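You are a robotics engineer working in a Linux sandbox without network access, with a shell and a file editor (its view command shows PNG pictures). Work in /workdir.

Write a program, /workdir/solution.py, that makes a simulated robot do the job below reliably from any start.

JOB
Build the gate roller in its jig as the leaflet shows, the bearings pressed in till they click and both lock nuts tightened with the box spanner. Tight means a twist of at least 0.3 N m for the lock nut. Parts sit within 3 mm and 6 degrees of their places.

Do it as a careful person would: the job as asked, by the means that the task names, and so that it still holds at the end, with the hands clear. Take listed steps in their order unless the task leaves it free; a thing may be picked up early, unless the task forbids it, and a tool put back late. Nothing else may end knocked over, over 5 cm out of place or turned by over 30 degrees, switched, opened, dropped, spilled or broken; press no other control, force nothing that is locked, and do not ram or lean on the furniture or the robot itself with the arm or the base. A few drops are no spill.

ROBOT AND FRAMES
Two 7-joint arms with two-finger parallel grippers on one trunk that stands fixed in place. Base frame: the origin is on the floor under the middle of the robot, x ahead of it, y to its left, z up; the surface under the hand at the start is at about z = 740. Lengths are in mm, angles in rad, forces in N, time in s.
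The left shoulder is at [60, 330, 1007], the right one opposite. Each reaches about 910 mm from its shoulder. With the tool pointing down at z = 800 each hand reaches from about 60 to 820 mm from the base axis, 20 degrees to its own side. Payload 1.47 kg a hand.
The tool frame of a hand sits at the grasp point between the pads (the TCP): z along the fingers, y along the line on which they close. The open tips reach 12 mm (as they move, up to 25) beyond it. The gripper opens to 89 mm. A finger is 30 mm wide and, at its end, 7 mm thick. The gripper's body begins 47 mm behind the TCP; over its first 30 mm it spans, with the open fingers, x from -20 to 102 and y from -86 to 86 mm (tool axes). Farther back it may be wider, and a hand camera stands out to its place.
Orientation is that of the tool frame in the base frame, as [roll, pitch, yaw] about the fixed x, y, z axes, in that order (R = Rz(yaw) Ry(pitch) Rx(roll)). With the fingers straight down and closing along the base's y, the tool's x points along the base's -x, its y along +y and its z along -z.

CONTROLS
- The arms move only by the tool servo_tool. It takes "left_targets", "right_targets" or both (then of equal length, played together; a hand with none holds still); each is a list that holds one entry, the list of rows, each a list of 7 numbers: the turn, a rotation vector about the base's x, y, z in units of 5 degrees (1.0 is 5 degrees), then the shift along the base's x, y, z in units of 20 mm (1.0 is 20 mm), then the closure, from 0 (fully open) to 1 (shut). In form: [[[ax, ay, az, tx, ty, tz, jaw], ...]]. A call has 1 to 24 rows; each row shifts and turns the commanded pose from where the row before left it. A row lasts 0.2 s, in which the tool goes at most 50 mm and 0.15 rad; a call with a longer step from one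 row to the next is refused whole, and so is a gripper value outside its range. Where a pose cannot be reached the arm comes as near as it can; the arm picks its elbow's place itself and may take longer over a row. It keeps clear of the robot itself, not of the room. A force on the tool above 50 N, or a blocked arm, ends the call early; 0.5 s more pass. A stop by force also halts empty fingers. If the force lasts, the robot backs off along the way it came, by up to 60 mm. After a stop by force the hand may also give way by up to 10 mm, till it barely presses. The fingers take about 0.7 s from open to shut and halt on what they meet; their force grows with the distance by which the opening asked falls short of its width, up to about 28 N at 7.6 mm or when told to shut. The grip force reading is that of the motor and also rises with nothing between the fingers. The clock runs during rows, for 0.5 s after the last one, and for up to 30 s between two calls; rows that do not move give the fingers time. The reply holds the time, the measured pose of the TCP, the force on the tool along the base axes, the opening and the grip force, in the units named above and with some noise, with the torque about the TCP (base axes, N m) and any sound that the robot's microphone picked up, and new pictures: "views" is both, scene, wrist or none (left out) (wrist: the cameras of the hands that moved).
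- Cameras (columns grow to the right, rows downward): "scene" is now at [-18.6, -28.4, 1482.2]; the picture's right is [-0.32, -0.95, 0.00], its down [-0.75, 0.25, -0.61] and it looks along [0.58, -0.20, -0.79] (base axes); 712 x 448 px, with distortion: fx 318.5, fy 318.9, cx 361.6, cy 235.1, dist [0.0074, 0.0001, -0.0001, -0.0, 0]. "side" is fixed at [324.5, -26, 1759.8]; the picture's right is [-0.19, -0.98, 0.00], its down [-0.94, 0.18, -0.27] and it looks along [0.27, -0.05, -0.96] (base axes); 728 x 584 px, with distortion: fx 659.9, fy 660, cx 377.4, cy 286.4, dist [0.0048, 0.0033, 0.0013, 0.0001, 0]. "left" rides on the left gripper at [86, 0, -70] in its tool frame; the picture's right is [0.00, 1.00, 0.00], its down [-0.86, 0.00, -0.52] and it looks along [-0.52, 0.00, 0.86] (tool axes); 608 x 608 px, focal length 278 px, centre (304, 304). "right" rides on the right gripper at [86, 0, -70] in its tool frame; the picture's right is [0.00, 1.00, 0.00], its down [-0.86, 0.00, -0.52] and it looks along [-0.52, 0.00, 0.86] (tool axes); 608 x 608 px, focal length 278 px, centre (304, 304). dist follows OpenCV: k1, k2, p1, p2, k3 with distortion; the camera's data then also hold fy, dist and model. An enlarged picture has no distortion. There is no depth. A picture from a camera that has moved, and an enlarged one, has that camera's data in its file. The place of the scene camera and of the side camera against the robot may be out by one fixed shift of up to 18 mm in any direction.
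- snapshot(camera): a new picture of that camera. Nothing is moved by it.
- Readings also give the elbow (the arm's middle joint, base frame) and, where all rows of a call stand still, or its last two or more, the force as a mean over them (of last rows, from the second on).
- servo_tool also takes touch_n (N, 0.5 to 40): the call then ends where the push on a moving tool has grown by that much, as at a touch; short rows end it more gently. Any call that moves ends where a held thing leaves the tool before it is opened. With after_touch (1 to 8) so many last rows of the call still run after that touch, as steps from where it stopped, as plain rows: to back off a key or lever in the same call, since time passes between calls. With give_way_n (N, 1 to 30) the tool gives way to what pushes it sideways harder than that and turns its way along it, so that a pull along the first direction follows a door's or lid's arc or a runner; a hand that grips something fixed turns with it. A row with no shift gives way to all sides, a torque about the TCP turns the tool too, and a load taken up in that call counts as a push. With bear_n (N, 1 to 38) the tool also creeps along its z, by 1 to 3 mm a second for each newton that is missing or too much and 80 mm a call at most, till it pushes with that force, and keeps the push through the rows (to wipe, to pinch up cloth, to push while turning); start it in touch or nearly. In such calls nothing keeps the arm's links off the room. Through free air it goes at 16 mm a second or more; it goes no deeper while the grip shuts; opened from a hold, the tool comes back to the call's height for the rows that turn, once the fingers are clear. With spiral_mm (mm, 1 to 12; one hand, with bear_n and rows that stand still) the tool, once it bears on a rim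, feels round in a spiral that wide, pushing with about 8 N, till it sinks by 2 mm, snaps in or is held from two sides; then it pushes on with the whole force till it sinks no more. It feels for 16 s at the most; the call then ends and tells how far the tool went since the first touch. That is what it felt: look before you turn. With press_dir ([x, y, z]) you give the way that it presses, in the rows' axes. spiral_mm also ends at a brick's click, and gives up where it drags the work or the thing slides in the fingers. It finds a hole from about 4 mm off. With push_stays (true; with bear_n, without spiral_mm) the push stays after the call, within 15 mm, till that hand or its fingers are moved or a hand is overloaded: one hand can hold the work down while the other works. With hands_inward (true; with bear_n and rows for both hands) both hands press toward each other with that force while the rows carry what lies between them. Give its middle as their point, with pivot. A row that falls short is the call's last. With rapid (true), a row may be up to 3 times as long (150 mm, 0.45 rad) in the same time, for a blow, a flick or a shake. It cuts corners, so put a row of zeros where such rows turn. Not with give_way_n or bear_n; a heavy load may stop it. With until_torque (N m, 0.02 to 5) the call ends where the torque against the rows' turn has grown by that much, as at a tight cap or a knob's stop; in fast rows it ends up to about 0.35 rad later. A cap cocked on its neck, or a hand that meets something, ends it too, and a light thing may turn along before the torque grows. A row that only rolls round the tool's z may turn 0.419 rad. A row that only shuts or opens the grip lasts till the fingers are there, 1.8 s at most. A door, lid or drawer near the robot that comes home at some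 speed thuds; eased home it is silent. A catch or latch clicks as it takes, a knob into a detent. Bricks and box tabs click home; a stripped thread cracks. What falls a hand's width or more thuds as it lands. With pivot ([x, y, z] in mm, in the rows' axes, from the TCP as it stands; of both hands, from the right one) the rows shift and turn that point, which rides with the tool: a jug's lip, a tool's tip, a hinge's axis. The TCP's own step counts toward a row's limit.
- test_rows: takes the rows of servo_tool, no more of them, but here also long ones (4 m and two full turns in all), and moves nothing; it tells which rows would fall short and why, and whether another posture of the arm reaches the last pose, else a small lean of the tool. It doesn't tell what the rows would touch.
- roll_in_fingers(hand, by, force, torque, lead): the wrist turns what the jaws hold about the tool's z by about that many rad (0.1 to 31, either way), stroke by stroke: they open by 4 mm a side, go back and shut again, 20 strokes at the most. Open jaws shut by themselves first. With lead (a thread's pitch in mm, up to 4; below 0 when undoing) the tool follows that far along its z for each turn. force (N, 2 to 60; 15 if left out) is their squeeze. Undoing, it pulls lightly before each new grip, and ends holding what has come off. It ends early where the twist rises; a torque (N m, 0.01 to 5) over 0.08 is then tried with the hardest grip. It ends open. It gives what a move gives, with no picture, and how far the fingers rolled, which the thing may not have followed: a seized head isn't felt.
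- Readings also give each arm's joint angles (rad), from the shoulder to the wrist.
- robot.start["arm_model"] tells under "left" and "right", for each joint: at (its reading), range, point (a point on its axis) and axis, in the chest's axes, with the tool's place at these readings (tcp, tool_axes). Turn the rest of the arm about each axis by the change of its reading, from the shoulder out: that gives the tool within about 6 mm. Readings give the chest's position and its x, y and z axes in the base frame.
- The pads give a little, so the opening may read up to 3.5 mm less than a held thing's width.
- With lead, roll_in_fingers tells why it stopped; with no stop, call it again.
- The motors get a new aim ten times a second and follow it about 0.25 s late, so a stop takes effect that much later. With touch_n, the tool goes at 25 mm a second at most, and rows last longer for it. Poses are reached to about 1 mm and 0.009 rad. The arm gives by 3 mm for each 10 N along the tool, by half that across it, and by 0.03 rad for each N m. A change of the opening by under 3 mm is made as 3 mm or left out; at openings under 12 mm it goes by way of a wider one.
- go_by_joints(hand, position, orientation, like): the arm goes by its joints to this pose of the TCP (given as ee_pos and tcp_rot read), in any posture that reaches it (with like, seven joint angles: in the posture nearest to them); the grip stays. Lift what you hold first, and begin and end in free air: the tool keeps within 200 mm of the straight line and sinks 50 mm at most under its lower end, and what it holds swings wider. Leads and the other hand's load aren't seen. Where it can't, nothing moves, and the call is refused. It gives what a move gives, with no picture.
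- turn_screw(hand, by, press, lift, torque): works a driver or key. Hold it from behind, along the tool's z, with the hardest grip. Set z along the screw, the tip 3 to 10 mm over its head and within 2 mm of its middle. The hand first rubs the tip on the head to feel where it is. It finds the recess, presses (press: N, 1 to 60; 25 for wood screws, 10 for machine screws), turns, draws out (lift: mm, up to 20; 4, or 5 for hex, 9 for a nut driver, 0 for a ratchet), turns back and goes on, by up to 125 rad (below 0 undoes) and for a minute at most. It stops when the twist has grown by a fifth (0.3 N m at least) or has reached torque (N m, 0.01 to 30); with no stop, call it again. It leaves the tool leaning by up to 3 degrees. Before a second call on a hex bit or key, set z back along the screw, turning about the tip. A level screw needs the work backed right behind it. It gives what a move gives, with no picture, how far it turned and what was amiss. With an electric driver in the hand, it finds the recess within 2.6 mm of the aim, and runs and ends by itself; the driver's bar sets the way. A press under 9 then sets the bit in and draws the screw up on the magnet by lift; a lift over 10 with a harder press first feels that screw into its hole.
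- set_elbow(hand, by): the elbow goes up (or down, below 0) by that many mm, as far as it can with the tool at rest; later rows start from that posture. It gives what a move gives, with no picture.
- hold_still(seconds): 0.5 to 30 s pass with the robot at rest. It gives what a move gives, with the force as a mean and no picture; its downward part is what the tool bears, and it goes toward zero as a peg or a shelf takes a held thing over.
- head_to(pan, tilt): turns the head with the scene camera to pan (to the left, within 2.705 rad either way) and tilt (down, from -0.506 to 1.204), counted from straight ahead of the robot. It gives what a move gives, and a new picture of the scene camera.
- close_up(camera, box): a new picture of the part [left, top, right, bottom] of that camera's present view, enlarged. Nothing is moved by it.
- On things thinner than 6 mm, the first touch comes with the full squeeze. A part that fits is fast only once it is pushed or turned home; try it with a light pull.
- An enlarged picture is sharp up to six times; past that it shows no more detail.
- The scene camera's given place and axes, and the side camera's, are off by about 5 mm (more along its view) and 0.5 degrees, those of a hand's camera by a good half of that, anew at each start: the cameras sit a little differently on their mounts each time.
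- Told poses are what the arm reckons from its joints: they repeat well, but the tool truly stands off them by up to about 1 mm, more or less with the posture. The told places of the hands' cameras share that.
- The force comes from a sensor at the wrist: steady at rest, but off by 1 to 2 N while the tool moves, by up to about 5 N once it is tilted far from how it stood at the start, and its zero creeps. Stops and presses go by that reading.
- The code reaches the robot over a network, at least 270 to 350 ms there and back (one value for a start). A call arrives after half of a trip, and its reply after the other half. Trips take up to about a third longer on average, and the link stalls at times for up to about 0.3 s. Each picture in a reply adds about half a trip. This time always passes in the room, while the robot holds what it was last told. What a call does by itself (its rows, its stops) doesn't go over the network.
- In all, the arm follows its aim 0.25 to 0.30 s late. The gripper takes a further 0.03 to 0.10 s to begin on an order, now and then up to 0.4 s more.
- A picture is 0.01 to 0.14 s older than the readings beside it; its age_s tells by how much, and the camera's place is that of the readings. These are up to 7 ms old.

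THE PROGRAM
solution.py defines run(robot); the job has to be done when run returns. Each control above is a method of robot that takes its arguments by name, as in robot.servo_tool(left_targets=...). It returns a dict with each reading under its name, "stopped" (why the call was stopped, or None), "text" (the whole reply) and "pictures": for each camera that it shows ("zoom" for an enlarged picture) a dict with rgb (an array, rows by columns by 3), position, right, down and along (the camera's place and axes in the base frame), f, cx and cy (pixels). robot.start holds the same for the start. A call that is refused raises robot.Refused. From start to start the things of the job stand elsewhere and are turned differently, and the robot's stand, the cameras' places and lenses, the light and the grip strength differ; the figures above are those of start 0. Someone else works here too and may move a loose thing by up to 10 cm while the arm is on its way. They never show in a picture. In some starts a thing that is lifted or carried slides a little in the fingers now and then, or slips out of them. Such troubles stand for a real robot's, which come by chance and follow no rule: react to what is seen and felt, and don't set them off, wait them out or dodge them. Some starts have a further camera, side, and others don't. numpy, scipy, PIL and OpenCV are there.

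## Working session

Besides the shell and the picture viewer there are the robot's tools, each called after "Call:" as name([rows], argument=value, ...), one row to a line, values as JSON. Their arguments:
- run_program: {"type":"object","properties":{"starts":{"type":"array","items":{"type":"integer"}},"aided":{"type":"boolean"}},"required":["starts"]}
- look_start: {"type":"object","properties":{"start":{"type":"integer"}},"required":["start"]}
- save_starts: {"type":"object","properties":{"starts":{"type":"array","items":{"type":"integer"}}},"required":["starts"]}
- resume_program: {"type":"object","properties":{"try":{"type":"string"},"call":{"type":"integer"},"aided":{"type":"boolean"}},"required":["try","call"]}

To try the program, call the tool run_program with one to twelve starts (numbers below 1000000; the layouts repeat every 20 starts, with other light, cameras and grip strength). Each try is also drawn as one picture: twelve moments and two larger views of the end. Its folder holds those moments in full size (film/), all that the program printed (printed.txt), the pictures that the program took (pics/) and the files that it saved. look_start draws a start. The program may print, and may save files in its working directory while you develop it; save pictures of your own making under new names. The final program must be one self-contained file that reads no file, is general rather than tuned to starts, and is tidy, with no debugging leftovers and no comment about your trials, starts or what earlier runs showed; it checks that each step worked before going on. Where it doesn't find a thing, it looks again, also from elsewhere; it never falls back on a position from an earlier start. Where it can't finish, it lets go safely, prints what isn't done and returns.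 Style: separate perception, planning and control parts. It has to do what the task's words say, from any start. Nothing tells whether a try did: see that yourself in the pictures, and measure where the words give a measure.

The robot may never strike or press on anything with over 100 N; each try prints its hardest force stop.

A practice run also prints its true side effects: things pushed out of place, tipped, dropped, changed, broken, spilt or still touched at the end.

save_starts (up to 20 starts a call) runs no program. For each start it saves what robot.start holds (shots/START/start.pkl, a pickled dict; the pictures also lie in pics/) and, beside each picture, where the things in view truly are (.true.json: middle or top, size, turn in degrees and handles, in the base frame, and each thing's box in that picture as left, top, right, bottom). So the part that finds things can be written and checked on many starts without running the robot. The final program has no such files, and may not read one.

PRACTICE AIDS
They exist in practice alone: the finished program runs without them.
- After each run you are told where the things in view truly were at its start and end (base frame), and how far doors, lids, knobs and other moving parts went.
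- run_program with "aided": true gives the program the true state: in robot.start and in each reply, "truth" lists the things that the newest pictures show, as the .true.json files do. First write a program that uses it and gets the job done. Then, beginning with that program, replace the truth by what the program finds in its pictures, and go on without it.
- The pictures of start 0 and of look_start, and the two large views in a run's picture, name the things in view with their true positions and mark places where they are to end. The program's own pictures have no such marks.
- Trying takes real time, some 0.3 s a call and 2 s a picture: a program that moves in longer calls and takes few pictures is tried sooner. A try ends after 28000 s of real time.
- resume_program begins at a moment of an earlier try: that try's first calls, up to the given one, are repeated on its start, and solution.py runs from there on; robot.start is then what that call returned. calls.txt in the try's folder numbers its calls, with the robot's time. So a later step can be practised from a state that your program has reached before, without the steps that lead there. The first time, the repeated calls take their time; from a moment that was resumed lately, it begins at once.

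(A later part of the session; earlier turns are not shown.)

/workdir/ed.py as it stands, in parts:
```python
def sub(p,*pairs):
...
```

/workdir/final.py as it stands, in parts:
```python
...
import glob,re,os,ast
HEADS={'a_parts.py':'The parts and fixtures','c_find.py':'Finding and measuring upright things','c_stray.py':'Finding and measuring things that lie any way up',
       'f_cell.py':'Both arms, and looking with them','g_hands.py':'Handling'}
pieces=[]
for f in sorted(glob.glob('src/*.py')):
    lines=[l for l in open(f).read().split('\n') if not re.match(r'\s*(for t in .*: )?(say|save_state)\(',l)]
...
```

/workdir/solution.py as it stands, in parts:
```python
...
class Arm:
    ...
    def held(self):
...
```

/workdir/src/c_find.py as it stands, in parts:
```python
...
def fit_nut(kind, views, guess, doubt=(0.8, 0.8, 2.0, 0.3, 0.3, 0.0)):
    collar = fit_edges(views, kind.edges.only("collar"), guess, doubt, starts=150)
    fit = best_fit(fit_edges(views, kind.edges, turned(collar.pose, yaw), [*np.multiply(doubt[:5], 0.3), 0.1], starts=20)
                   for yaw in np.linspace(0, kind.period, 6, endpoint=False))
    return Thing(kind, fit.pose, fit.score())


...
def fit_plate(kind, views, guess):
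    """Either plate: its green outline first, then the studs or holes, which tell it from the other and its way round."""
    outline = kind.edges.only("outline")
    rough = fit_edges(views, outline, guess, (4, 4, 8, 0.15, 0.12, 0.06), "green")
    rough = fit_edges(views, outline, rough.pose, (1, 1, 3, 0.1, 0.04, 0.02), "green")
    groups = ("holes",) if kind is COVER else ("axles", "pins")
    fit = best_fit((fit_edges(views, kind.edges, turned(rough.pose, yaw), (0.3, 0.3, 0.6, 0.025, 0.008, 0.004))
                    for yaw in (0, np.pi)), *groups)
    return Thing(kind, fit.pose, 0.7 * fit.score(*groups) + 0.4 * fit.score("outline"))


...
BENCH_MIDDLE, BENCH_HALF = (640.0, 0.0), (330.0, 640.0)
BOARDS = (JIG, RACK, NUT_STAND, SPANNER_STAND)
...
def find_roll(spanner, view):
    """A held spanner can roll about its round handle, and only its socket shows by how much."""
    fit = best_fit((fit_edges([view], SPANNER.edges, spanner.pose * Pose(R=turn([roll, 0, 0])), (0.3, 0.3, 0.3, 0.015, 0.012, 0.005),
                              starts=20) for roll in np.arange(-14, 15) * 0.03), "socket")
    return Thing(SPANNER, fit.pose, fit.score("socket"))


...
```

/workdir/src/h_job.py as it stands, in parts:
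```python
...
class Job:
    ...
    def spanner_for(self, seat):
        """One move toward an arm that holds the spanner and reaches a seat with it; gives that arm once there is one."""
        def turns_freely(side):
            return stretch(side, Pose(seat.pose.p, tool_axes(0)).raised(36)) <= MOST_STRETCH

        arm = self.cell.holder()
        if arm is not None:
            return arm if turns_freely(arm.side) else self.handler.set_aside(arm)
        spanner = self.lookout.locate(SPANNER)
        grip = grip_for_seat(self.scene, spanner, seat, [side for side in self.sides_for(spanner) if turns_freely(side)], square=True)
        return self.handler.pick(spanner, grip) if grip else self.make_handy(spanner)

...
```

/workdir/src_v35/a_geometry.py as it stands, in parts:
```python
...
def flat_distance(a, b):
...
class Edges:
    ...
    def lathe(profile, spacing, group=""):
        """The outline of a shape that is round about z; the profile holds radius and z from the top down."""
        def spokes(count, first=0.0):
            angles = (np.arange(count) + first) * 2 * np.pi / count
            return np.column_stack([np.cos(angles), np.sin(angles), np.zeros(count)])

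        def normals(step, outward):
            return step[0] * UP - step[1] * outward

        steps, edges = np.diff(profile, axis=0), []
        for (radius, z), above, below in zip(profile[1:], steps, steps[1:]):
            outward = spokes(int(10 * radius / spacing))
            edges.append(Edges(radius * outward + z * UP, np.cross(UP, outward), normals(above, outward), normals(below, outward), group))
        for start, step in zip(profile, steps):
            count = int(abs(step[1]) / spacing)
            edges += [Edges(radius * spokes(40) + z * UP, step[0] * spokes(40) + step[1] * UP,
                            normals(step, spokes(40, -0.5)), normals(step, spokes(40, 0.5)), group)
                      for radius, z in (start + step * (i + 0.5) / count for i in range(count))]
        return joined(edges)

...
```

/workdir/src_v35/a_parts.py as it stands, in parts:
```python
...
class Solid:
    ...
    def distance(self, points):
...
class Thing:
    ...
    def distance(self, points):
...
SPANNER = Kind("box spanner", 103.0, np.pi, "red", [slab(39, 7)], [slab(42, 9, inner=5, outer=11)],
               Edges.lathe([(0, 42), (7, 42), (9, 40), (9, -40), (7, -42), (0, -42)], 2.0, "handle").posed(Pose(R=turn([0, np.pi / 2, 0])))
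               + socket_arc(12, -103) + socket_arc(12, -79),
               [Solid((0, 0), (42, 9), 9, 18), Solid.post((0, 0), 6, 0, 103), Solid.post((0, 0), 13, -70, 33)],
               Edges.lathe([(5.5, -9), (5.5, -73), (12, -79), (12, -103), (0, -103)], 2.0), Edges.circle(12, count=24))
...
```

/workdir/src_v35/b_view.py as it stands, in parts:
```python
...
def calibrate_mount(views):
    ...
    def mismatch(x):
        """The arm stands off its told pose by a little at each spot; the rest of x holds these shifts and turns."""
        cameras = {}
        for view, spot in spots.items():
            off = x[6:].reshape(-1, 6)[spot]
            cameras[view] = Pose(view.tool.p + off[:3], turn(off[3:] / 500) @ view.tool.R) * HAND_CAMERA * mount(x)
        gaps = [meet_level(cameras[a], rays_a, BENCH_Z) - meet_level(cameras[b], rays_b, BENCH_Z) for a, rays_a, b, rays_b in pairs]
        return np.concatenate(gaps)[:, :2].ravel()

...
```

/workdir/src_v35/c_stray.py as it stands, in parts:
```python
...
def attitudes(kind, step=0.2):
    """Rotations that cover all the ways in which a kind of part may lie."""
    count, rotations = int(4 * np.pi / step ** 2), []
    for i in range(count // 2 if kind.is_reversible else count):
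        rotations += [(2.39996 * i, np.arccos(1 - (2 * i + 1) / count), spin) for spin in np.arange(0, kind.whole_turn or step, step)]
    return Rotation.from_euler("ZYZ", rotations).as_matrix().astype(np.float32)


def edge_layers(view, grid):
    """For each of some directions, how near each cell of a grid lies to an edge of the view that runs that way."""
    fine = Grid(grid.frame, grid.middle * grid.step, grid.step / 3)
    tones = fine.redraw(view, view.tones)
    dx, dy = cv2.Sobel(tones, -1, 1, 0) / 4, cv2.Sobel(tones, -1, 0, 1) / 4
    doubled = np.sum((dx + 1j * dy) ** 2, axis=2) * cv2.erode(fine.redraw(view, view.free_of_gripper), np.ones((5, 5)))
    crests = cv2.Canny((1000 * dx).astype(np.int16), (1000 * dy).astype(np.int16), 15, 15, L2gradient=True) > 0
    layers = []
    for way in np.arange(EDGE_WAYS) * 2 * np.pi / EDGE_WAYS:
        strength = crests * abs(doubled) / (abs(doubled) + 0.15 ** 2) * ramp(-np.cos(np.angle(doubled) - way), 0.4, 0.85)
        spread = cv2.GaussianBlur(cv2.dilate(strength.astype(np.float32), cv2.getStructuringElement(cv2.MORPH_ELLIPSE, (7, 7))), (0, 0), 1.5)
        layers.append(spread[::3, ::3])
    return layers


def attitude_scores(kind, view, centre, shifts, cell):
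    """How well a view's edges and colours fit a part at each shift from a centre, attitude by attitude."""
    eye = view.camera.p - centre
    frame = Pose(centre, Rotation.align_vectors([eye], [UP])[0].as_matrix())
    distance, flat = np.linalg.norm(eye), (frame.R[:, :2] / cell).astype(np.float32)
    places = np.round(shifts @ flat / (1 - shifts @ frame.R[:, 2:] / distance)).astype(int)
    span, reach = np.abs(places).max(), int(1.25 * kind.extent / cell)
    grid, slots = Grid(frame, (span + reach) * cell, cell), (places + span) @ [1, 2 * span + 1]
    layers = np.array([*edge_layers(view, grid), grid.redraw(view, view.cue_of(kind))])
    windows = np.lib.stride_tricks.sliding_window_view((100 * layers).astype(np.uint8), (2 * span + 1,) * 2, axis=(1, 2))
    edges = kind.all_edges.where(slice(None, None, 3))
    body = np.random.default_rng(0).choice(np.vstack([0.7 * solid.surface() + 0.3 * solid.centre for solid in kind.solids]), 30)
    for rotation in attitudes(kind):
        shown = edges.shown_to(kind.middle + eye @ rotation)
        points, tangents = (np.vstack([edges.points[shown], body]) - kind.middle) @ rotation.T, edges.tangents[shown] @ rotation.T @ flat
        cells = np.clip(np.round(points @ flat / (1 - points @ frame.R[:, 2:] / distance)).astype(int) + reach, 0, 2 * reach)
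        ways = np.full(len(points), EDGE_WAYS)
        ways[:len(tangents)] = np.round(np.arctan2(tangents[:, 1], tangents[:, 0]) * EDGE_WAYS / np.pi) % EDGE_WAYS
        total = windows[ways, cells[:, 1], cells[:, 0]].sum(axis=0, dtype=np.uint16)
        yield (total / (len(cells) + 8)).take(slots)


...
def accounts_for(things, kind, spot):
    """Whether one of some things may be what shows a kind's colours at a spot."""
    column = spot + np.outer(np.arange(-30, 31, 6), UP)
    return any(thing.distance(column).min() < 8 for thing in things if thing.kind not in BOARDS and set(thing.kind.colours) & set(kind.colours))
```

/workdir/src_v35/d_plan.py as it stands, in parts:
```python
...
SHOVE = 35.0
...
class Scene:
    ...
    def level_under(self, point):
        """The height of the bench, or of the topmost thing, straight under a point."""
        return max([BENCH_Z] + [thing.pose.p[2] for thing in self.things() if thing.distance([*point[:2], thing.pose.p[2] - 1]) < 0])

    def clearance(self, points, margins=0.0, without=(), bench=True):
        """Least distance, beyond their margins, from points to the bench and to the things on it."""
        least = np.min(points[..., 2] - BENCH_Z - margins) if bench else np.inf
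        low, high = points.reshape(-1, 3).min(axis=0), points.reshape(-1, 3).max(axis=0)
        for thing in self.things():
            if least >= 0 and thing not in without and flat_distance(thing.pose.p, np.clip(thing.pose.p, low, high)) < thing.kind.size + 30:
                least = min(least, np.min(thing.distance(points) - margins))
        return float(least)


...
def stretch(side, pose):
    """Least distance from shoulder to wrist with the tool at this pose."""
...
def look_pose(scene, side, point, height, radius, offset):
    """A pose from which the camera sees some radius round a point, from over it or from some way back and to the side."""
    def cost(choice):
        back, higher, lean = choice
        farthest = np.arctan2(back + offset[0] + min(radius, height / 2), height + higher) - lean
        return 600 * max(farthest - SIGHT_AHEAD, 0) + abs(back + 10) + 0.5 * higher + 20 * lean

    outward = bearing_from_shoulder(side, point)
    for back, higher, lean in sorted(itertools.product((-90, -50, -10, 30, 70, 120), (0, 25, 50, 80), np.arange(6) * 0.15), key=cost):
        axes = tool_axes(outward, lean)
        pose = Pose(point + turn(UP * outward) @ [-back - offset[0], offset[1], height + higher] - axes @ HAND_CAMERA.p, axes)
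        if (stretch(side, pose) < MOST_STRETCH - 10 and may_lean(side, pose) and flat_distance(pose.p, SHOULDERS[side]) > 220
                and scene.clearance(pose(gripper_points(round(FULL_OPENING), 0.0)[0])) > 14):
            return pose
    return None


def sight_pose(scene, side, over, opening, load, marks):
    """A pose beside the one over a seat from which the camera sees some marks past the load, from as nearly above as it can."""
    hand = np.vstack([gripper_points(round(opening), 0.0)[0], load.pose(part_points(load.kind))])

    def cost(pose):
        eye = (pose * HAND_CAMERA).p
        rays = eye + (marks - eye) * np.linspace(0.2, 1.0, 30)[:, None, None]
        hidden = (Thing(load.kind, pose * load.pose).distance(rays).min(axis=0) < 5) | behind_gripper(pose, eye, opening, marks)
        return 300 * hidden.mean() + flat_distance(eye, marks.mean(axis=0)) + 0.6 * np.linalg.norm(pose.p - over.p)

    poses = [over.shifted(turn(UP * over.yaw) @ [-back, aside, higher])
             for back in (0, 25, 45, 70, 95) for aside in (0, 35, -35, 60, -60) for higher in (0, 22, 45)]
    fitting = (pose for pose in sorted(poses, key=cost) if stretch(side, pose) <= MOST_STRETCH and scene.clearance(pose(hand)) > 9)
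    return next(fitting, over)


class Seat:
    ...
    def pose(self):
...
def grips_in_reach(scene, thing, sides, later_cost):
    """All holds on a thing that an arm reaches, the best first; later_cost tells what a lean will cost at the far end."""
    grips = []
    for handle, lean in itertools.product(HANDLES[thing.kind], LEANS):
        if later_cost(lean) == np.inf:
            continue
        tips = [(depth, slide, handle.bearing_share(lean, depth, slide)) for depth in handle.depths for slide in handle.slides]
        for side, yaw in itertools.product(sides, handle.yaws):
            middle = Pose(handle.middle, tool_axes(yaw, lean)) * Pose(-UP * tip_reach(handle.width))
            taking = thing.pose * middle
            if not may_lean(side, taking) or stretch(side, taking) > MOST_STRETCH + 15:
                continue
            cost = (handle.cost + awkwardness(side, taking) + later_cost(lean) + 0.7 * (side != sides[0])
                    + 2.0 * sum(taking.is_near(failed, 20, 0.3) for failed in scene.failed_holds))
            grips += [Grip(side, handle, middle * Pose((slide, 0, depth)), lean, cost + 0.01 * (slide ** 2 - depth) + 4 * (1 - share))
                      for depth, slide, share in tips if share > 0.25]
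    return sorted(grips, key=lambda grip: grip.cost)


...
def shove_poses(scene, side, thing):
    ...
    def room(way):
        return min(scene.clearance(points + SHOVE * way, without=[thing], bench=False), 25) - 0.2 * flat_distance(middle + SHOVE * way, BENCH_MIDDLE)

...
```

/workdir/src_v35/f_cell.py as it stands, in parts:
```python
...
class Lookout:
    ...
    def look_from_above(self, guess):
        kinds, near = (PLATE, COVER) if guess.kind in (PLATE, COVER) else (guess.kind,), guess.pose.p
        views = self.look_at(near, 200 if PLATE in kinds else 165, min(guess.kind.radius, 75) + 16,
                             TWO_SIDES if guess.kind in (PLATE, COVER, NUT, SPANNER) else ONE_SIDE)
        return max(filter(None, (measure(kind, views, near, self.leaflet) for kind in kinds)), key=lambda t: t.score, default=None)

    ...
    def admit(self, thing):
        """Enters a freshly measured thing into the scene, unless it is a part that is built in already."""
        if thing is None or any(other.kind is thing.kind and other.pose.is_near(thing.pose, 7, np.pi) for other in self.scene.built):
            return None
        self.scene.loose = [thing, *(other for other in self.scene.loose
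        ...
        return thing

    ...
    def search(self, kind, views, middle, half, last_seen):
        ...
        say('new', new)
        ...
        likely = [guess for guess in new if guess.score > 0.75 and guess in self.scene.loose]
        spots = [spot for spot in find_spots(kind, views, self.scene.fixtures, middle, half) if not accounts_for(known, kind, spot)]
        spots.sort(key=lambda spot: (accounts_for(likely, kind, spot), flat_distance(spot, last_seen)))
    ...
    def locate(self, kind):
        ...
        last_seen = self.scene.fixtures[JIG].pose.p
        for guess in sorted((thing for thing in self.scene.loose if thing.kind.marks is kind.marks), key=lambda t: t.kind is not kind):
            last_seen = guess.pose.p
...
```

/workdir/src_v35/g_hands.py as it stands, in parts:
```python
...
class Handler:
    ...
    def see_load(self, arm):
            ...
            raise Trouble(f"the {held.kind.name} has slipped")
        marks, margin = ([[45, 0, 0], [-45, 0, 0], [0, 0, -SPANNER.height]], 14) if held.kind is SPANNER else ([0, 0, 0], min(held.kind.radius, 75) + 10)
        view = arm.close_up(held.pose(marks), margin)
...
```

```bash
cd /workdir && cp solution.py /tmp/before.py && cp -r src src_v36 && cat > /tmp/wrap.py <<'EOF'
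import glob
breaks = {
 ('a_geometry.py',192):('normals(above, outward), normals(below', 31),
 ('b_view.py',165):('for a, rays_a, b, rays_b in pairs',16),
 ('c_find.py',115):('for yaw in (0, np.pi)',19),
 ('c_find.py',184):('np.multiply(doubt',24),
 ('c_find.py',192):('(0.3, 0.3, 0.3, 0.015',30),
 ('c_stray.py',11):('for spin in np.arange',22),
 ('c_stray.py',25):('cv2.getStructuringElement',45),
 ('c_stray.py',111):('if thing.kind not in BOARDS',15),
 ('d_plan.py',33):('if thing.distance([*point',32),
 ('d_plan.py',196):('if stretch(side, pose)',15),
 ('f_cell.py',105):('key=lambda t: t.score',19),
 ('f_cell.py',113):('for other in self.scene.built',32),
 ('f_cell.py',141):('if not accounts_for',17),
 ('f_cell.py',163):('key=lambda t: t.kind is not kind',28),
 ('h_job.py',213):('[side for side in self.sides_for',29),
 ('a_parts.py',167):('2.0, "handle")',27),
 ('d_plan.py',175):('np.arange(6) * 0.15',55),
 ('d_plan.py',320):('cost + 0.01 *',27),
}
for f in sorted(glob.glob('src/*.py')):
    lines=open(f).read().split('\n')
    for (name,n),(at,ind) in breaks.items():
        if f.endswith(name):
            l=lines[n-1]; assert l.count(at)==1,(name,n); i=l.index(at)
            lines[n-1]=l[:i].rstrip()+'\n'+' '*ind+l[i:]
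    open(f,'w').write('\n'.join(lines))
from ed import sub
sub('c_stray.py',"        points, tangents = (np.vstack([edges.points[shown], body]) - kind.middle) @ rotation.T, edges.tangents[shown] @ rotation.T @ flat",
"        points = (np.vstack([edges.points[shown], body]) - kind.middle) @ rotation.T\n        tangents = edges.tangents[shown] @ rotation.T @ flat")
sub('d_plan.py',"            if least >= 0 and thing not in without and flat_distance(thing.pose.p, np.clip(thing.pose.p, low, high)) < thing.kind.size + 30:",
"            if (least >= 0 and thing not in without\n                    and flat_distance(thing.pose.p, np.clip(thing.pose.p, low, high)) < thing.kind.size + 30):",
"        return min(scene.clearance(points + SHOVE * way, without=[thing], bench=False), 25) - 0.2 * flat_distance(middle + SHOVE * way, BENCH_MIDDLE)",
"        return (min(scene.clearance(points + SHOVE * way, without=[thing], bench=False), 25)\n                - 0.2 * flat_distance(middle + SHOVE * way, BENCH_MIDDLE))")
sub('g_hands.py',"        marks, margin = ([[45, 0, 0], [-45, 0, 0], [0, 0, -SPANNER.height]], 14) if held.kind is SPANNER else ([0, 0, 0], min(held.kind.radius, 75) + 10)",
"        marks, margin = (([[45, 0, 0], [-45, 0, 0], [0, 0, -SPANNER.height]], 14) if held.kind is SPANNER\n                         else ([0, 0, 0], min(held.kind.radius, 75) + 10))")
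EOF
PYTHONPATH=/workdir python3 /tmp/wrap.py && python3 final.py && diff /tmp/before.py solution.py; awk 'length>130' solution.py | wc -l
python3 - <<'EOF'
import ast,difflib
a=ast.unparse(ast.parse(open('/tmp/before.py').read())).split('\n'); b=ast.unparse(ast.parse(open('/workdir/solution.py').read())).split('\n')
print('\n'.join(difflib.unified_diff(a,b,n=0,lineterm='')))
EOF
```

```text
2220 lines
192c192,193
<             edges.append(Edges(radius * outward + z * UP, np.cross(UP, outward), normals(above, outward), normals(below, outward), group))
---
>             edges.append(Edges(radius * outward + z * UP, np.cross(UP, outward),
>                                normals(above, outward), normals(below, outward), group))
387c388,389
<                Edges.lathe([(0, 42), (7, 42), (9, 40), (9, -40), (7, -42), (0, -42)], 2.0, "handle").posed(Pose(R=turn([0, np.pi / 2, 0])))
---
>                Edges.lathe([(0, 42), (7, 42), (9, 40), (9, -40), (7, -42), (0, -42)],
>                            2.0, "handle").posed(Pose(R=turn([0, np.pi / 2, 0])))
566c568,569
<         gaps = [meet_level(cameras[a], rays_a, BENCH_Z) - meet_level(cameras[b], rays_b, BENCH_Z) for a, rays_a, b, rays_b in pairs]
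---
>         gaps = [meet_level(cameras[a], rays_a, BENCH_Z) - meet_level(cameras[b], rays_b, BENCH_Z)
>                 for a, rays_a, b, rays_b in pairs]
773c776,777
<     fit = best_fit(fit_edges(views, kind.edges, turned(guess, yaw), (1.5, 1.5, 0.4, 0, 0, 0.015), starts=30) for yaw in (0, np.pi))
---
>     fit = best_fit(fit_edges(views, kind.edges, turned(guess, yaw), (1.5, 1.5, 0.4, 0, 0, 0.015), starts=30)
>                    for yaw in (0, np.pi))
842c846,847
<         fit = fit_edges(views, thing.kind.edges, thing.pose, np.multiply(doubt, [1, 1, 1, 1, 1, thing.kind.period > 0]), starts=120)
---
>         fit = fit_edges(views, thing.kind.edges, thing.pose,
>                         np.multiply(doubt, [1, 1, 1, 1, 1, thing.kind.period > 0]), starts=120)
850c855,856
<     fit = best_fit((fit_edges([view], SPANNER.edges, spanner.pose * Pose(R=turn([roll, 0, 0])), (0.3, 0.3, 0.3, 0.015, 0.012, 0.005),
---
>     fit = best_fit((fit_edges([view], SPANNER.edges, spanner.pose * Pose(R=turn([roll, 0, 0])),
>                               (0.3, 0.3, 0.3, 0.015, 0.012, 0.005),
872c878,879
<         rotations += [(2.39996 * i, np.arccos(1 - (2 * i + 1) / count), spin) for spin in np.arange(0, kind.whole_turn or step, step)]
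---
>         rotations += [(2.39996 * i, np.arccos(1 - (2 * i + 1) / count), spin)
>                       for spin in np.arange(0, kind.whole_turn or step, step)]
886c893,894
<         spread = cv2.GaussianBlur(cv2.dilate(strength.astype(np.float32), cv2.getStructuringElement(cv2.MORPH_ELLIPSE, (7, 7))), (0, 0), 1.5)
---
>         spread = cv2.GaussianBlur(cv2.dilate(strength.astype(np.float32),
>                                              cv2.getStructuringElement(cv2.MORPH_ELLIPSE, (7, 7))), (0, 0), 1.5)
905c913,914
<         points, tangents = (np.vstack([edges.points[shown], body]) - kind.middle) @ rotation.T, edges.tangents[shown] @ rotation.T @ flat
---
>         points = (np.vstack([edges.points[shown], body]) - kind.middle) @ rotation.T
>         tangents = edges.tangents[shown] @ rotation.T @ flat
971c980,981
<     return any(thing.distance(column).min() < 8 for thing in things if thing.kind not in BOARDS and set(thing.kind.colours) & set(kind.colours))
---
>     return any(thing.distance(column).min() < 8 for thing in things
>                if thing.kind not in BOARDS and set(thing.kind.colours) & set(kind.colours))
1004c1014,1015
<         return max([BENCH_Z] + [thing.pose.p[2] for thing in self.things() if thing.distance([*point[:2], thing.pose.p[2] - 1]) < 0])
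---
>         return max([BENCH_Z] + [thing.pose.p[2] for thing in self.things()
>                                 if thing.distance([*point[:2], thing.pose.p[2] - 1]) < 0])
1011c1022,1023
<             if least >= 0 and thing not in without and flat_distance(thing.pose.p, np.clip(thing.pose.p, low, high)) < thing.kind.size + 30:
---
>             if (least >= 0 and thing not in without
>                     and flat_distance(thing.pose.p, np.clip(thing.pose.p, low, high)) < thing.kind.size + 30):
1146c1158,1159
<     for back, higher, lean in sorted(itertools.product((-90, -50, -10, 30, 70, 120), (0, 25, 50, 80), np.arange(6) * 0.15), key=cost):
---
>     for back, higher, lean in sorted(itertools.product((-90, -50, -10, 30, 70, 120), (0, 25, 50, 80),
>                                                        np.arange(6) * 0.15), key=cost):
1167c1180,1181
<     fitting = (pose for pose in sorted(poses, key=cost) if stretch(side, pose) <= MOST_STRETCH and scene.clearance(pose(hand)) > 9)
---
>     fitting = (pose for pose in sorted(poses, key=cost)
>                if stretch(side, pose) <= MOST_STRETCH and scene.clearance(pose(hand)) > 9)
1291c1305,1306
<             grips += [Grip(side, handle, middle * Pose((slide, 0, depth)), lean, cost + 0.01 * (slide ** 2 - depth) + 4 * (1 - share))
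---
>             grips += [Grip(side, handle, middle * Pose((slide, 0, depth)), lean,
>                            cost + 0.01 * (slide ** 2 - depth) + 4 * (1 - share))
1404c1419,1420
<         return min(scene.clearance(points + SHOVE * way, without=[thing], bench=False), 25) - 0.2 * flat_distance(middle + SHOVE * way, BENCH_MIDDLE)
---
>         return (min(scene.clearance(points + SHOVE * way, without=[thing], bench=False), 25)
>                 - 0.2 * flat_distance(middle + SHOVE * way, BENCH_MIDDLE))
1676c1692,1693
<         return max(filter(None, (measure(kind, views, near, self.leaflet) for kind in kinds)), key=lambda t: t.score, default=None)
---
>         return max(filter(None, (measure(kind, views, near, self.leaflet) for kind in kinds)),
>                    key=lambda t: t.score, default=None)
1684c1701,1702
<         if thing is None or any(other.kind is thing.kind and other.pose.is_near(thing.pose, 7, np.pi) for other in self.scene.built):
---
>         if thing is None or any(other.kind is thing.kind and other.pose.is_near(thing.pose, 7, np.pi)
>                                 for other in self.scene.built):
1710c1728,1729
<         spots = [spot for spot in find_spots(kind, views, self.scene.fixtures, middle, half) if not accounts_for(known, kind, spot)]
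---
>         spots = [spot for spot in find_spots(kind, views, self.scene.fixtures, middle, half)
>                  if not accounts_for(known, kind, spot)]
1731c1750,1751
<         for guess in sorted((thing for thing in self.scene.loose if thing.kind.marks is kind.marks), key=lambda t: t.kind is not kind):
---
>         for guess in sorted((thing for thing in self.scene.loose if thing.kind.marks is kind.marks),
>                             key=lambda t: t.kind is not kind):
1796c1816,1817
<         marks, margin = ([[45, 0, 0], [-45, 0, 0], [0, 0, -SPANNER.height]], 14) if held.kind is SPANNER else ([0, 0, 0], min(held.kind.radius, 75) + 10)
---
>         marks, margin = (([[45, 0, 0], [-45, 0, 0], [0, 0, -SPANNER.height]], 14) if held.kind is SPANNER
>                          else ([0, 0, 0], min(held.kind.radius, 75) + 10))
2102c2123,2124
<         grip = grip_for_seat(self.scene, spanner, seat, [side for side in self.sides_for(spanner) if turns_freely(side)], square=True)
---
>         grip = grip_for_seat(self.scene, spanner, seat,
>                              [side for side in self.sides_for(spanner) if turns_freely(side)], square=True)
1
--- 
+++ 
@@ -756 +756,2 @@
-        points, tangents = ((np.vstack([edges.points[shown], body]) - kind.middle) @ rotation.T, edges.tangents[shown] @ rotation.T @ flat)
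+        points = (np.vstack([edges.points[shown], body]) - kind.middle) @ rotation.T
+        tangents = edges.tangents[shown] @ rotation.T @ flat
```

```bash
cd /workdir && sed -n 520,1010p solution.py
```

```text
    def redraw(self, view, image):
        """An image that goes with a view, as it would look from straight over the grid."""
        shrink = view.focal / np.linalg.norm(view.camera.p - self.frame.p) * self.step
        if shrink > 1.5:
            image = cv2.GaussianBlur(image, (0, 0), 0.35 * shrink)
        origin, column, row = view.camera.inverse()(self.point([[0, 0], [1, 0], [0, 1]]))
        lens = np.array([[view.focal, 0, view.centre[0]], [0, view.focal, view.centre[1]], [0, 0, 1]])
        return cv2.warpPerspective(image, lens @ np.column_stack([column - origin, row - origin, origin]), self.size,
                                   flags=cv2.INTER_LINEAR | cv2.WARP_INVERSE_MAP)


def calibrate_mount(views):
    """How a hand camera sits on its mount, from overlapping views of the bench's grain.

    Gives the correction and the mismatch that is left, in mm.
    """
    sift = cv2.SIFT_create(nfeatures=4000, contrastThreshold=0.008)
    features = []
    for view in views:
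        grid = Grid(Pose(view.foot(BENCH_Z)), 300, 0.8)
        grey = cv2.convertScaleAbs(cv2.cvtColor(view.rgb, cv2.COLOR_RGB2GRAY), alpha=110 / float(view.optics.wood[1]))
        keys, descriptors = sift.detectAndCompute(grid.redraw(view, grey), grid.redraw(view, view.free_of_gripper))
        if len(keys) < 20:
            continue
        points = grid.point(np.array([key.pt for key in keys]) - 0.25)
        features.append((view, points, view.rays(view.project(points)), descriptors))
    pairs = []
    for (a, points_a, rays_a, marks_a), (b, points_b, rays_b, marks_b) in itertools.combinations(features, 2):
        matches = [(m.queryIdx, m.trainIdx) for m, second in cv2.BFMatcher().knnMatch(marks_a, marks_b, 2)
                   if m.distance < 0.75 * second.distance
                   and flat_distance(points_a[m.queryIdx], points_b[m.trainIdx]) < 35]
        if len(matches) >= 15:
            i, j = np.array(matches).T
            pairs.append((a, rays_a[i], b, rays_b[j]))
    if len(pairs) < len(views):
        return Pose(), np.inf
    spots = {view: next(i for i, other in enumerate(views) if np.linalg.norm(other.tool.p - view.tool.p) < 10) for view in views}

    def mount(x):
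        return Pose(x[:3], turn(x[3:6] / 1000))

    def mismatch(x):
        """The arm stands off its told pose by a little at each spot; the rest of x holds these shifts and turns."""
        cameras = {}
        for view, spot in spots.items():
            off = x[6:].reshape(-1, 6)[spot]
            cameras[view] = Pose(view.tool.p + off[:3], turn(off[3:] / 500) @ view.tool.R) * HAND_CAMERA * mount(x)
        gaps = [meet_level(cameras[a], rays_a, BENCH_Z) - meet_level(cameras[b], rays_b, BENCH_Z)
                for a, rays_a, b, rays_b in pairs]
        return np.concatenate(gaps)[:, :2].ravel()

    def softened(x, spread):
        gaps = mismatch(x)
        return np.concatenate([gaps / (1 + (gaps / spread) ** 2) ** 0.4, 1.5 * x[6:]])

    x = np.zeros(6 + 6 * len(views))
    for spread in (3.0, 0.5):
        x = least_squares(softened, x, args=(spread,), max_nfev=15).x
    return mount(x), float(np.median(np.abs(mismatch(x))))


class Fit:
    """A part's pose, and how well each of its edges that shows was met (0 to 1)."""

    def __init__(self, pose, support=np.zeros(0), groups=np.zeros(0, str)):
        self.pose, self.support, self.groups = pose, support, groups

    def score(self, *groups):
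        support = self.support[np.isin(self.groups, groups)] if groups else self.support
        return float(support.sum() / max(len(support), 12))


def edge_candidates(view, edges, pose, doubt, least_reach, cue, keep=6):
    """Looks across each model edge for edges of the picture.

    Gives, in mm across the edge: how each point moves with the pose's six
    numbers, and the candidates' offsets; then their strengths and the groups.
    """
    shown = edges.shown_to(pose.inverse()(view.camera.p)) & view.shows(pose(edges.points))
    shown[shown] = ~behind_gripper(view.tool, view.camera.p, view.opening, pose(edges.points[shown]))
    if not shown.any():
        return np.zeros((0, 6)), np.zeros((0, keep)), np.zeros((0, keep)), edges.groups[shown]
    points, scale = pose(edges.points[shown]), view.scale(pose(edges.points[shown].mean(axis=0)))
    pixels = view.project(points)
    along = view.project(points + 0.01 * edges.tangents[shown] @ pose.R.T) - pixels
    across = along[:, ::-1] * [1, -1] / (np.linalg.norm(along, axis=1, keepdims=True) + 1e-12)
    slopes = np.column_stack([np.sum((view.project(points + 0.01 * axis) - pixels) * across, axis=1)
                              for axis in pose.R.T]) / (0.01 * scale)
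    motion = np.hstack([slopes, np.cross(edges.points[shown], slopes)])

    span = min(int(max(least_reach, 2.5 * spread_of(motion, doubt)) * scale), 150) + keep
    lines = (pixels[:, None] + np.arange(-span, span + 1)[:, None] * across[:, None]).astype(np.float32)
    image = view.tones if cue is None else cv2.GaussianBlur(view.cues[cue], (0, 0), 1.5)
    profile = np.mean([cv2.remap(image, lines + (across[:, None, ::-1] * [side, -side]).astype(np.float32), None,
                                 cv2.INTER_LINEAR, borderMode=cv2.BORDER_REPLICATE) for side in (-1.5, 0, 1.5)], axis=0)
    change = np.linalg.norm(np.atleast_3d(profile[:, 2:] - profile[:, :-2]), axis=2)
    before, here, after = change[:, :-2], change[:, 1:-1], change[:, 2:]
    strength = np.where((here >= before) & (here > after), here ** 2 / (here ** 2 + 0.09 ** 2), 0.0)
    offsets = np.arange(2 - span, span - 1) + np.clip((after - before) / np.maximum(2 * (2 * here - before - after), 1e-9), -1, 1)
    best = np.argsort(-strength * np.exp(-0.5 * (offsets / span) ** 2), axis=1)[:, :keep]
    return (motion, np.take_along_axis(offsets, best, 1) / scale, np.take_along_axis(strength, best, 1),
            edges.groups[shown])


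def spread_of(motion, doubt):
    """How far the edges may lie from where a doubtful pose puts them."""
    return float(np.percentile(np.linalg.norm(motion * doubt, axis=1), 75))


def fit_edges(views, edges, pose, doubt, cue=None, starts=80):
    """Moves a model from a guessed pose onto the edges that the views show.

    doubt tells how far the guess may be off: along the model's x, y, z, and about them.
    With a cue, only that material's borders count as edges.
    """
    doubt = np.maximum(np.array(doubt, float), 1e-5)
    fine = max(0.15 if len(views) == 1 else 0.22, 0.8 / max(view.scale(pose.p) for view in views)) * (1 if cue is None else 2)
    chance = np.random.default_rng(0)
    moved, support, groups = np.zeros(6), np.zeros(0), np.zeros(0, str)
    for share in (1.0, 0.4, 0.1):
        found = [edge_candidates(view, edges, pose, doubt * share, 4 * fine, cue) for view in views]
        motion, offsets, strength, groups = (np.concatenate(each) for each in zip(*found))
        if len(motion) < 8:
            return Fit(pose)
        changes = chance.normal(size=(max(1, int(starts * share)), 6)) * doubt * share
        changes[0] = 0
        for blur in np.geomspace(max(fine, 0.4 * spread_of(motion, doubt * share)), fine, 10).tolist() + [fine] * 2:
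            pull = strength * np.exp(-0.5 * ((offsets - (changes @ motion.T)[..., None]) / blur) ** 2)
            targets, weights = offsets[np.arange(len(offsets)), pull.argmax(axis=2)], pull.max(axis=2)
            leash = (2 * blur / doubt) ** 2
            weighted = motion.T * weights[:, None]
            changes = np.linalg.solve(weighted @ motion + np.diag(leash),
                                      weighted @ targets[..., None] - (leash * moved)[:, None])[..., 0]
        winner = np.argmax(weights.mean(axis=1) - 0.004 * (((changes + moved) / doubt) ** 2).sum(axis=1))
        pose = pose * Pose(changes[winner, :3], turn(changes[winner, 3:]))
        moved, support = moved + changes[winner], weights[winner]
    return Fit(pose, support, groups)


# ----- Finding and measuring upright things


def wood_colour(views):
    return np.median(np.concatenate([view.rgb[:330:6, ::6].reshape(-1, 3) for view in views]), axis=0).astype(np.float32)


def cue_map(views, colour, grid, leaflet):
    """A material's cue on a grid, as a mean over the views in which those from straight above count most."""
    total, weight = np.zeros(grid.size[::-1], np.float32), np.full(grid.size[::-1], 1e-3, np.float32)
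    for view in views:
        rows, columns = view.rgb.shape[:2]
        rays = view.rays(np.dstack(np.meshgrid(np.linspace(0, columns, 16), np.linspace(0, rows, 16))))
        steepness = np.maximum(0, -(rays @ view.camera.R[2]) / np.linalg.norm(rays, axis=2))
        worth = cv2.resize(steepness.astype(np.float32) ** 8, (columns, rows)) * view.free_of(leaflet)
        both = grid.redraw(view, np.dstack([view.cues[colour] * worth, worth]))
        total += both[..., 0]
        weight += both[..., 1]
    return total / weight


def pattern(kind, yaw, step):
    """A filter that gives 1 where a cue fills a kind's marks and none of its blanks."""
    size = int(max(np.hypot(abs(x) + a, abs(y) + b) + outer for x, y, a, b, _, outer in kind.blanks) / step) + 1
    columns, rows = np.meshgrid(*[np.arange(-size, size + 1, dtype=np.float32) * step] * 2)
    xs, ys = columns * np.cos(yaw) + rows * np.sin(yaw), rows * np.cos(yaw) - columns * np.sin(yaw)

    def spread(patches):
        inside = np.zeros(xs.shape, np.float32)
        for x, y, half_x, half_y, inner, outer in patches:
            away = np.hypot(np.maximum(abs(xs - x) - half_x, 0), np.maximum(abs(ys - y) - half_y, 0))
            inside += (away >= inner) & (away <= outer)
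        return inside / inside.sum()

    return spread(kind.marks) - spread(kind.blanks)


def match(kind, views, centre, half, leaflet=None, least=0.3, most=8, step=None):
    """Places round a centre, at its height, where a kind's colour pattern shows; the best first."""
    step = step or float(np.clip(kind.radius / 25, 0.8, 1.8 if kind.colours[0] == "steel" else 3.0))
    grid = Grid(Pose(centre), np.asarray(half) + min(kind.radius, 120) + 10, step)
    cue = cue_map(views, kind.colours[0], grid, leaflet)
    if cue.max() < least:
        return []
    best, best_yaw = np.full(cue.shape, -1, np.float32), np.zeros(cue.shape, np.float32)
    for yaw in np.arange(0, kind.period, max(2.5 / kind.radius, 0.03)) if kind.period >= np.pi else [0.0]:
        score = cv2.filter2D(cue, -1, pattern(kind, yaw, step), borderType=cv2.BORDER_CONSTANT)
        best_yaw[score > best] = yaw
        best = np.maximum(best, score)
    found = []
    while len(found) < most:
        _, score, _, cell = cv2.minMaxLoc(best)
        if score < least:
            break
        place = grid.point(cell)
        if np.all(np.abs(place - centre)[:2] <= half):
            found.append(Thing(kind, Pose.level(place, best_yaw[cell[::-1]]), score))
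        cv2.circle(best, cell, int(min(1.5 * kind.radius, 40) / step), -1, -1)
    return found


def turned(pose, angle):
    """A pose turned about its own z."""
    return pose * Pose.level((0, 0, 0), angle)


def best_fit(fits, *groups):
    return max(fits, key=lambda fit: fit.score(*groups))


def fit_ring(kind, views, guess):
    flat = fit_edges(views, kind.edges, guess, (1.2, 1.2, 1.2, 0, 0, 0))
    free = best_fit(fit_edges(views, kind.edges, start, (1.2, 1.2, 4, 0.15, 0.15, 0)) for start in (guess, flat.pose))
    fit = flat if flat.score() > free.score() - 0.06 else free
    return Thing(kind, fit.pose, fit.score())


def fit_nut(kind, views, guess, doubt=(0.8, 0.8, 2.0, 0.3, 0.3, 0.0)):
    collar = fit_edges(views, kind.edges.only("collar"), guess, doubt, starts=150)
    fit = best_fit(fit_edges(views, kind.edges, turned(collar.pose, yaw), [*np.multiply(doubt[:5], 0.3), 0.1], starts=20)
                   for yaw in np.linspace(0, kind.period, 6, endpoint=False))
    return Thing(kind, fit.pose, fit.score())


def fit_block(kind, views, guess):
    fit = best_fit(fit_edges(views, kind.edges, turned(guess, yaw) * Pose((0, y, 0)), (1.5, 1.5, 2, 0.01, 0.01, 0.05), starts=30)
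                   for y in (0, -4, 4) for yaw in (0, -0.1, 0.1))

    def stem_roughness(side):
        points = fit.pose([[x, side * y, -9] for x in (-3, 0, 3) for y in np.arange(36, 52, 0.25)])
        rows = [cv2.remap(view.tones, view.project(points).astype(np.float32).reshape(3, -1, 2), None, cv2.INTER_LINEAR)
                for view in views if view.shows(points).all()]
        return np.mean(np.abs(np.diff(rows, axis=2))) if rows else 0.0

    return Thing(kind, turned(fit.pose, np.pi * (stem_roughness(1) > stem_roughness(-1))), fit.score("holes"))


def fit_plate(kind, views, guess):
    """Either plate: its green outline first, then the studs or holes, which tell it from the other and its way round."""
    outline = kind.edges.only("outline")
    rough = fit_edges(views, outline, guess, (4, 4, 8, 0.15, 0.12, 0.06), "green")
    rough = fit_edges(views, outline, rough.pose, (1, 1, 3, 0.1, 0.04, 0.02), "green")
    groups = ("holes",) if kind is COVER else ("axles", "pins")
    fit = best_fit((fit_edges(views, kind.edges, turned(rough.pose, yaw), (0.3, 0.3, 0.6, 0.025, 0.008, 0.004))
                    for yaw in (0, np.pi)), *groups)
    return Thing(kind, fit.pose, 0.7 * fit.score(*groups) + 0.4 * fit.score("outline"))


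def fit_spanner(kind, views, guess):
    rough = fit_edges(views, kind.edges.only("handle"), guess, (2, 2, 3, 0, 0.01, 0.04), "red")
    fit = fit_edges(views, kind.edges.only("handle"), rough.pose, (1, 1, 2, 0, 0.01, 0.02))
    return Thing(kind, fit.pose, fit.score())


def fit_board(kind, views, guess):
    views = sorted(views, key=lambda view: flat_distance(view.camera.p, guess.p))[:4]
    fit = best_fit(fit_edges(views, kind.edges, turned(guess, yaw), (1.5, 1.5, 0.4, 0, 0, 0.015), starts=30)
                   for yaw in (0, np.pi))
    return Thing(kind, fit.pose, fit.score())


FITTERS = {SPACER: fit_ring, BEARING: fit_ring, WHEEL: fit_ring, NUT: fit_nut, BLOCK: fit_block, PLATE: fit_plate,
           COVER: fit_plate, SPANNER: fit_spanner}
LEAST_SCORE, GOOD_SCORE = 0.36, 0.62


def measure(kind, views, near, leaflet=None):
    """The exact pose of a thing that close-ups show near a point, or None."""
    guesses = []
    for z in near[2] + np.array([0, -6, 6, 12, 20, 28]):
        guesses += match(kind, views, [near[0], near[1], z], 20, leaflet, least=0.25, most=1)
    best = None
    for guess in sorted(guesses, key=lambda thing: -thing.score)[:3]:
        thing = FITTERS[kind](kind, views, guess.pose)
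        if best is None or thing.score > best.score:
            best = thing
    return best if best is not None and best.score >= LEAST_SCORE else None


BENCH_MIDDLE, BENCH_HALF = (640.0, 0.0), (330.0, 640.0)
BOARDS = (JIG, RACK, NUT_STAND, SPANNER_STAND)
SPANNER_TOP = BENCH_Z + SPANNER_STAND.height + SPANNER.height + 1.0
# Kind, the height at which its top is looked for, and the least score; the most distinct kinds come first.
LOOSE_PARTS = ((SPANNER, SPANNER_TOP, 0.7), (PLATE, 760, 0.7), (BEARING, 749, 0.42), (WHEEL, 758, 0.58),
               (BLOCK, 767, 0.6), (NUT, 764, 0.4), (SPACER, 749, 0.4))


def find_fixtures(views):
    """The leaflet and the boards, from views of the whole bench. The spanner partly hides its stand, but also marks it."""
    def anywhere(kind, z, leaflet, least, most):
        return match(kind, views, [*BENCH_MIDDLE, z], BENCH_HALF, leaflet, least, most)

    found = {LEAFLET: thing for thing in anywhere(LEAFLET, BENCH_Z + LEAFLET.height, None, 0.4, 1)}
    spanners = anywhere(SPANNER, SPANNER_TOP, found.get(LEAFLET), 0.7, 1)
    for kind in BOARDS:
        least = 0.7
        for guess in anywhere(kind, BENCH_Z + kind.height, found.get(LEAFLET), 0.3, 4):
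            thing = fit_board(kind, views, guess.pose)
            is_marked = kind is SPANNER_STAND and any(flat_distance(each.pose.p, thing.pose.p) < 8 for each in spanners)
            score = guess.score + thing.score + 0.3 * is_marked
            if score > least:
                found[kind], least = thing, score
    return found


def find_parts(views, known, leaflet, middle=BENCH_MIDDLE, half=BENCH_HALF):
    """Roughly where loose parts lie that are not among the known things. Both plates are listed as axle plates."""
    def is_part_of(guess, thing):
        if thing.kind in BOARDS or (thing.kind in (PLATE, COVER) and guess.kind is not PLATE):
            return False
        return thing.distance([*guess.pose.p[:2], thing.pose.p[2] - 2]) < (22 if guess.kind is PLATE is thing.kind else 3)

    found = []
    for kind, z, least in LOOSE_PARTS:
        if kind is SPANNER and any(thing.kind is SPANNER for thing in known):
            continue
        for guess in match(kind, views, [*middle, z], half, leaflet, least):
            if not any(is_part_of(guess, thing) for thing in known + found):
                found.append(guess)
    return found


def follow(thing, views, *doubts):
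    """A thing's pose from new views, close to where it was. A wider doubt counts only if it fits clearly better."""
    best = None
    for doubt in doubts:
        fit = fit_edges(views, thing.kind.edges, thing.pose,
                        np.multiply(doubt, [1, 1, 1, 1, 1, thing.kind.period > 0]), starts=120)
        if best is None or fit.score() > best.score() + 0.04:
            best = fit
    return Thing(thing.kind, best.pose, best.score())


def find_roll(spanner, view):
    """A held spanner can roll about its round handle, and only its socket shows by how much."""
    fit = best_fit((fit_edges([view], SPANNER.edges, spanner.pose * Pose(R=turn([roll, 0, 0])),
                              (0.3, 0.3, 0.3, 0.015, 0.012, 0.005),
                              starts=20) for roll in np.arange(-14, 15) * 0.03), "socket")
    return Thing(SPANNER, fit.pose, fit.score("socket"))


def realign(thing, view):
    """A thing shifted on its level to where one more view shows it."""
    edges = (thing.kind.edges if thing.is_upright else thing.kind.all_edges).posed(Pose(R=thing.pose.R))
    fit = fit_edges([view], edges, Pose(thing.pose.p), (1.3, 1.3, 0, 0, 0, 0), starts=120)
    return Thing(thing.kind, Pose(fit.pose.p, thing.pose.R), fit.score())


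# ----- Finding and measuring things that lie any way up

EDGE_WAYS = 8


@functools.lru_cache(maxsize=None)
def attitudes(kind, step=0.2):
    """Rotations that cover all the ways in which a kind of part may lie."""
    count, rotations = int(4 * np.pi / step ** 2), []
    for i in range(count // 2 if kind.is_reversible else count):
        rotations += [(2.39996 * i, np.arccos(1 - (2 * i + 1) / count), spin)
                      for spin in np.arange(0, kind.whole_turn or step, step)]
    return Rotation.from_euler("ZYZ", rotations).as_matrix().astype(np.float32)


def edge_layers(view, grid):
    """For each of some directions, how near each cell of a grid lies to an edge of the view that runs that way."""
    fine = Grid(grid.frame, grid.middle * grid.step, grid.step / 3)
    tones = fine.redraw(view, view.tones)
    dx, dy = cv2.Sobel(tones, -1, 1, 0) / 4, cv2.Sobel(tones, -1, 0, 1) / 4
    doubled = np.sum((dx + 1j * dy) ** 2, axis=2) * cv2.erode(fine.redraw(view, view.free_of_gripper), np.ones((5, 5)))
    crests = cv2.Canny((1000 * dx).astype(np.int16), (1000 * dy).astype(np.int16), 15, 15, L2gradient=True) > 0
    layers = []
    for way in np.arange(EDGE_WAYS) * 2 * np.pi / EDGE_WAYS:
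        strength = crests * abs(doubled) / (abs(doubled) + 0.15 ** 2) * ramp(-np.cos(np.angle(doubled) - way), 0.4, 0.85)
        spread = cv2.GaussianBlur(cv2.dilate(strength.astype(np.float32),
                                             cv2.getStructuringElement(cv2.MORPH_ELLIPSE, (7, 7))), (0, 0), 1.5)
        layers.append(spread[::3, ::3])
    return layers


def attitude_scores(kind, view, centre, shifts, cell):
    """How well a view's edges and colours fit a part at each shift from a centre, attitude by attitude."""
    eye = view.camera.p - centre
    frame = Pose(centre, Rotation.align_vectors([eye], [UP])[0].as_matrix())
    distance, flat = np.linalg.norm(eye), (frame.R[:, :2] / cell).astype(np.float32)
    places = np.round(shifts @ flat / (1 - shifts @ frame.R[:, 2:] / distance)).astype(int)
    span, reach = np.abs(places).max(), int(1.25 * kind.extent / cell)
    grid, slots = Grid(frame, (span + reach) * cell, cell), (places + span) @ [1, 2 * span + 1]
    layers = np.array([*edge_layers(view, grid), grid.redraw(view, view.cue_of(kind))])
    windows = np.lib.stride_tricks.sliding_window_view((100 * layers).astype(np.uint8), (2 * span + 1,) * 2, axis=(1, 2))
    edges = kind.all_edges.where(slice(None, None, 3))
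    body = np.random.default_rng(0).choice(np.vstack([0.7 * solid.surface() + 0.3 * solid.centre for solid in kind.solids]), 30)
    for rotation in attitudes(kind):
        shown = edges.shown_to(kind.middle + eye @ rotation)
        points = (np.vstack([edges.points[shown], body]) - kind.middle) @ rotation.T
        tangents = edges.tangents[shown] @ rotation.T @ flat
        cells = np.clip(np.round(points @ flat / (1 - points @ frame.R[:, 2:] / distance)).astype(int) + reach, 0, 2 * reach)
        ways = np.full(len(points), EDGE_WAYS)
        ways[:len(tangents)] = np.round(np.arctan2(tangents[:, 1], tangents[:, 0]) * EDGE_WAYS / np.pi) % EDGE_WAYS
        total = windows[ways, cells[:, 1], cells[:, 0]].sum(axis=0, dtype=np.uint16)
        yield (total / (len(cells) + 8)).take(slots)


def colour_contrast(thing, view):
    """How much more of its own colours a view shows inside a thing's outline than round it."""
    inside = np.zeros(view.rgb.shape[:2], np.uint8)
    for solid in thing.kind.solids:
        cv2.fillConvexPoly(inside, cv2.convexHull(view.project(thing.pose(solid.surface())).astype(np.int32)), 1)
    away = cv2.distanceTransform(1 - inside, cv2.DIST_L2, 3) / view.scale(thing.pose.p)
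    cue, around = view.cue_of(thing.kind), ((away > 1) & (away < 6)).astype(np.uint8)
    return cv2.mean(cue, inside & view.free_of_gripper)[0] - cv2.mean(cue, around & view.free_of_gripper)[0]


def search_range(kind):
    """How far a part's middle may lie from the spot where its colour shows."""
    return 12 + 0.4 * kind.extent + np.linalg.norm(kind.solids[0].centre - kind.middle)


def search_pose(kind, views, near):
    """The pose of a part that close-ups from several sides show near a point, however it lies; or None."""
    cell, half, depth = kind.extent / 16, search_range(kind), max(28.0, 0.6 * kind.extent)
    across, heights = np.arange(-half, half, cell), np.arange(max(-depth, BENCH_Z - near[2]), depth, 2 * cell)
    shifts = np.stack(np.meshgrid(across, across, heights), axis=-1).reshape(-1, 3)
    totals = map(sum, zip(*(attitude_scores(kind, view, near, shifts, cell) for view in views)))
    scores, places = zip(*((total.max(), near + shifts[total.argmax()]) for total in totals))
    guesses = []
    for i in np.argsort(scores)[:-400:-1]:
        guess = Pose(places[i], attitudes(kind)[i])
        if len(guesses) < 16 and not any(guess.is_near(other, 3 * cell, 0.3) for other in guesses):
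            guesses.append(guess)
    edges, doubt = kind.all_edges.posed(Pose(-kind.middle)), (cell, cell, cell, 0.07, 0.07, 0.07 * (kind.period > 0))
    fits = sorted((fit_edges(views, edges, guess, doubt, starts=30) for guess in guesses), key=Fit.score)
    fit = best_fit(fit_edges(views, edges, each.pose, doubt) for each in fits[-3:])
    thing = Thing(kind, fit.pose * Pose(-kind.middle), fit.score())
    if kind.is_reversible and thing.pose.R[2, 2] < 0:
        thing.pose *= kind.turned_over
    contrast = np.mean([colour_contrast(thing, view) for view in views])
    return thing if thing.score > 0.4 and contrast > 0.12 and thing.score + contrast > 0.72 else None


def find_spots(kind, views, fixtures, middle, half):
    """Points on the bench, or higher up over the jig, where a kind's colours show in a patch of about a part's size."""
    def patches(grid):
        cue = np.max([cue_map(views, colour, grid, fixtures.get(LEAFLET)) for colour in kind.colours], axis=0)
        return cv2.GaussianBlur(cue, (0, 0), 7 / grid.step) * (cv2.GaussianBlur(cue, (0, 0), 55 / grid.step) < 0.25)

    grids = [Grid(Pose([*middle, BENCH_Z + height]), np.add(half, 100), 2.5) for height in (min(kind.extent, 25), 40, 66)]
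    levels = np.array([patches(grid) for grid in grids])
    levels[1:] *= fixtures[JIG].distance(grids[0].point(np.dstack(np.meshgrid(*map(np.arange, grids[0].size))))) < 5
    strength, spots = levels.max(axis=0), []
    strength *= strength == cv2.dilate(strength, np.ones((3, 3)))
    while strength.max() > 0.18:
        cell = cv2.minMaxLoc(strength)[3]
        spots.append(grids[levels[:, cell[1], cell[0]].argmax()].point(cell))
        cv2.circle(strength, cell, int(1.3 * search_range(kind) / grids[0].step), 0, -1)
    return [spot for spot in spots if np.all(np.abs(spot[:2] - middle) < half)]


def accounts_for(things, kind, spot):
    """Whether one of some things may be what shows a kind's colours at a spot."""
    column = spot + np.outer(np.arange(-30, 31, 6), UP)
    return any(thing.distance(column).min() < 8 for thing in things
               if thing.kind not in BOARDS and set(thing.kind.colours) & set(kind.colours))


# =============================================================================
# Planning
# =============================================================================

WRIST_LENGTH, WRIST_OFFSET = 247.0, 76.0
MOST_STRETCH = 640.0
MOST_WRIST_TURN = 2.85
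MOST_LEAN = 1.25
HOVER = 25.0
APPROACH = 30.0
SHOVE = 35.0
AIMING_HEIGHT = 13.0


class Scene:
    """The things on the bench as last seen: fixtures, loose parts, and parts that are built in."""

    def __init__(self):
        self.fixtures, self.loose, self.built = {}, [], []
        self.failed_holds = []

    def things(self):
        return [*self.fixtures.values(), *self.loose, *self.built]

    def loosen(self, thing):
        self.built.remove(thing)
        self.loose.insert(0, thing)
```

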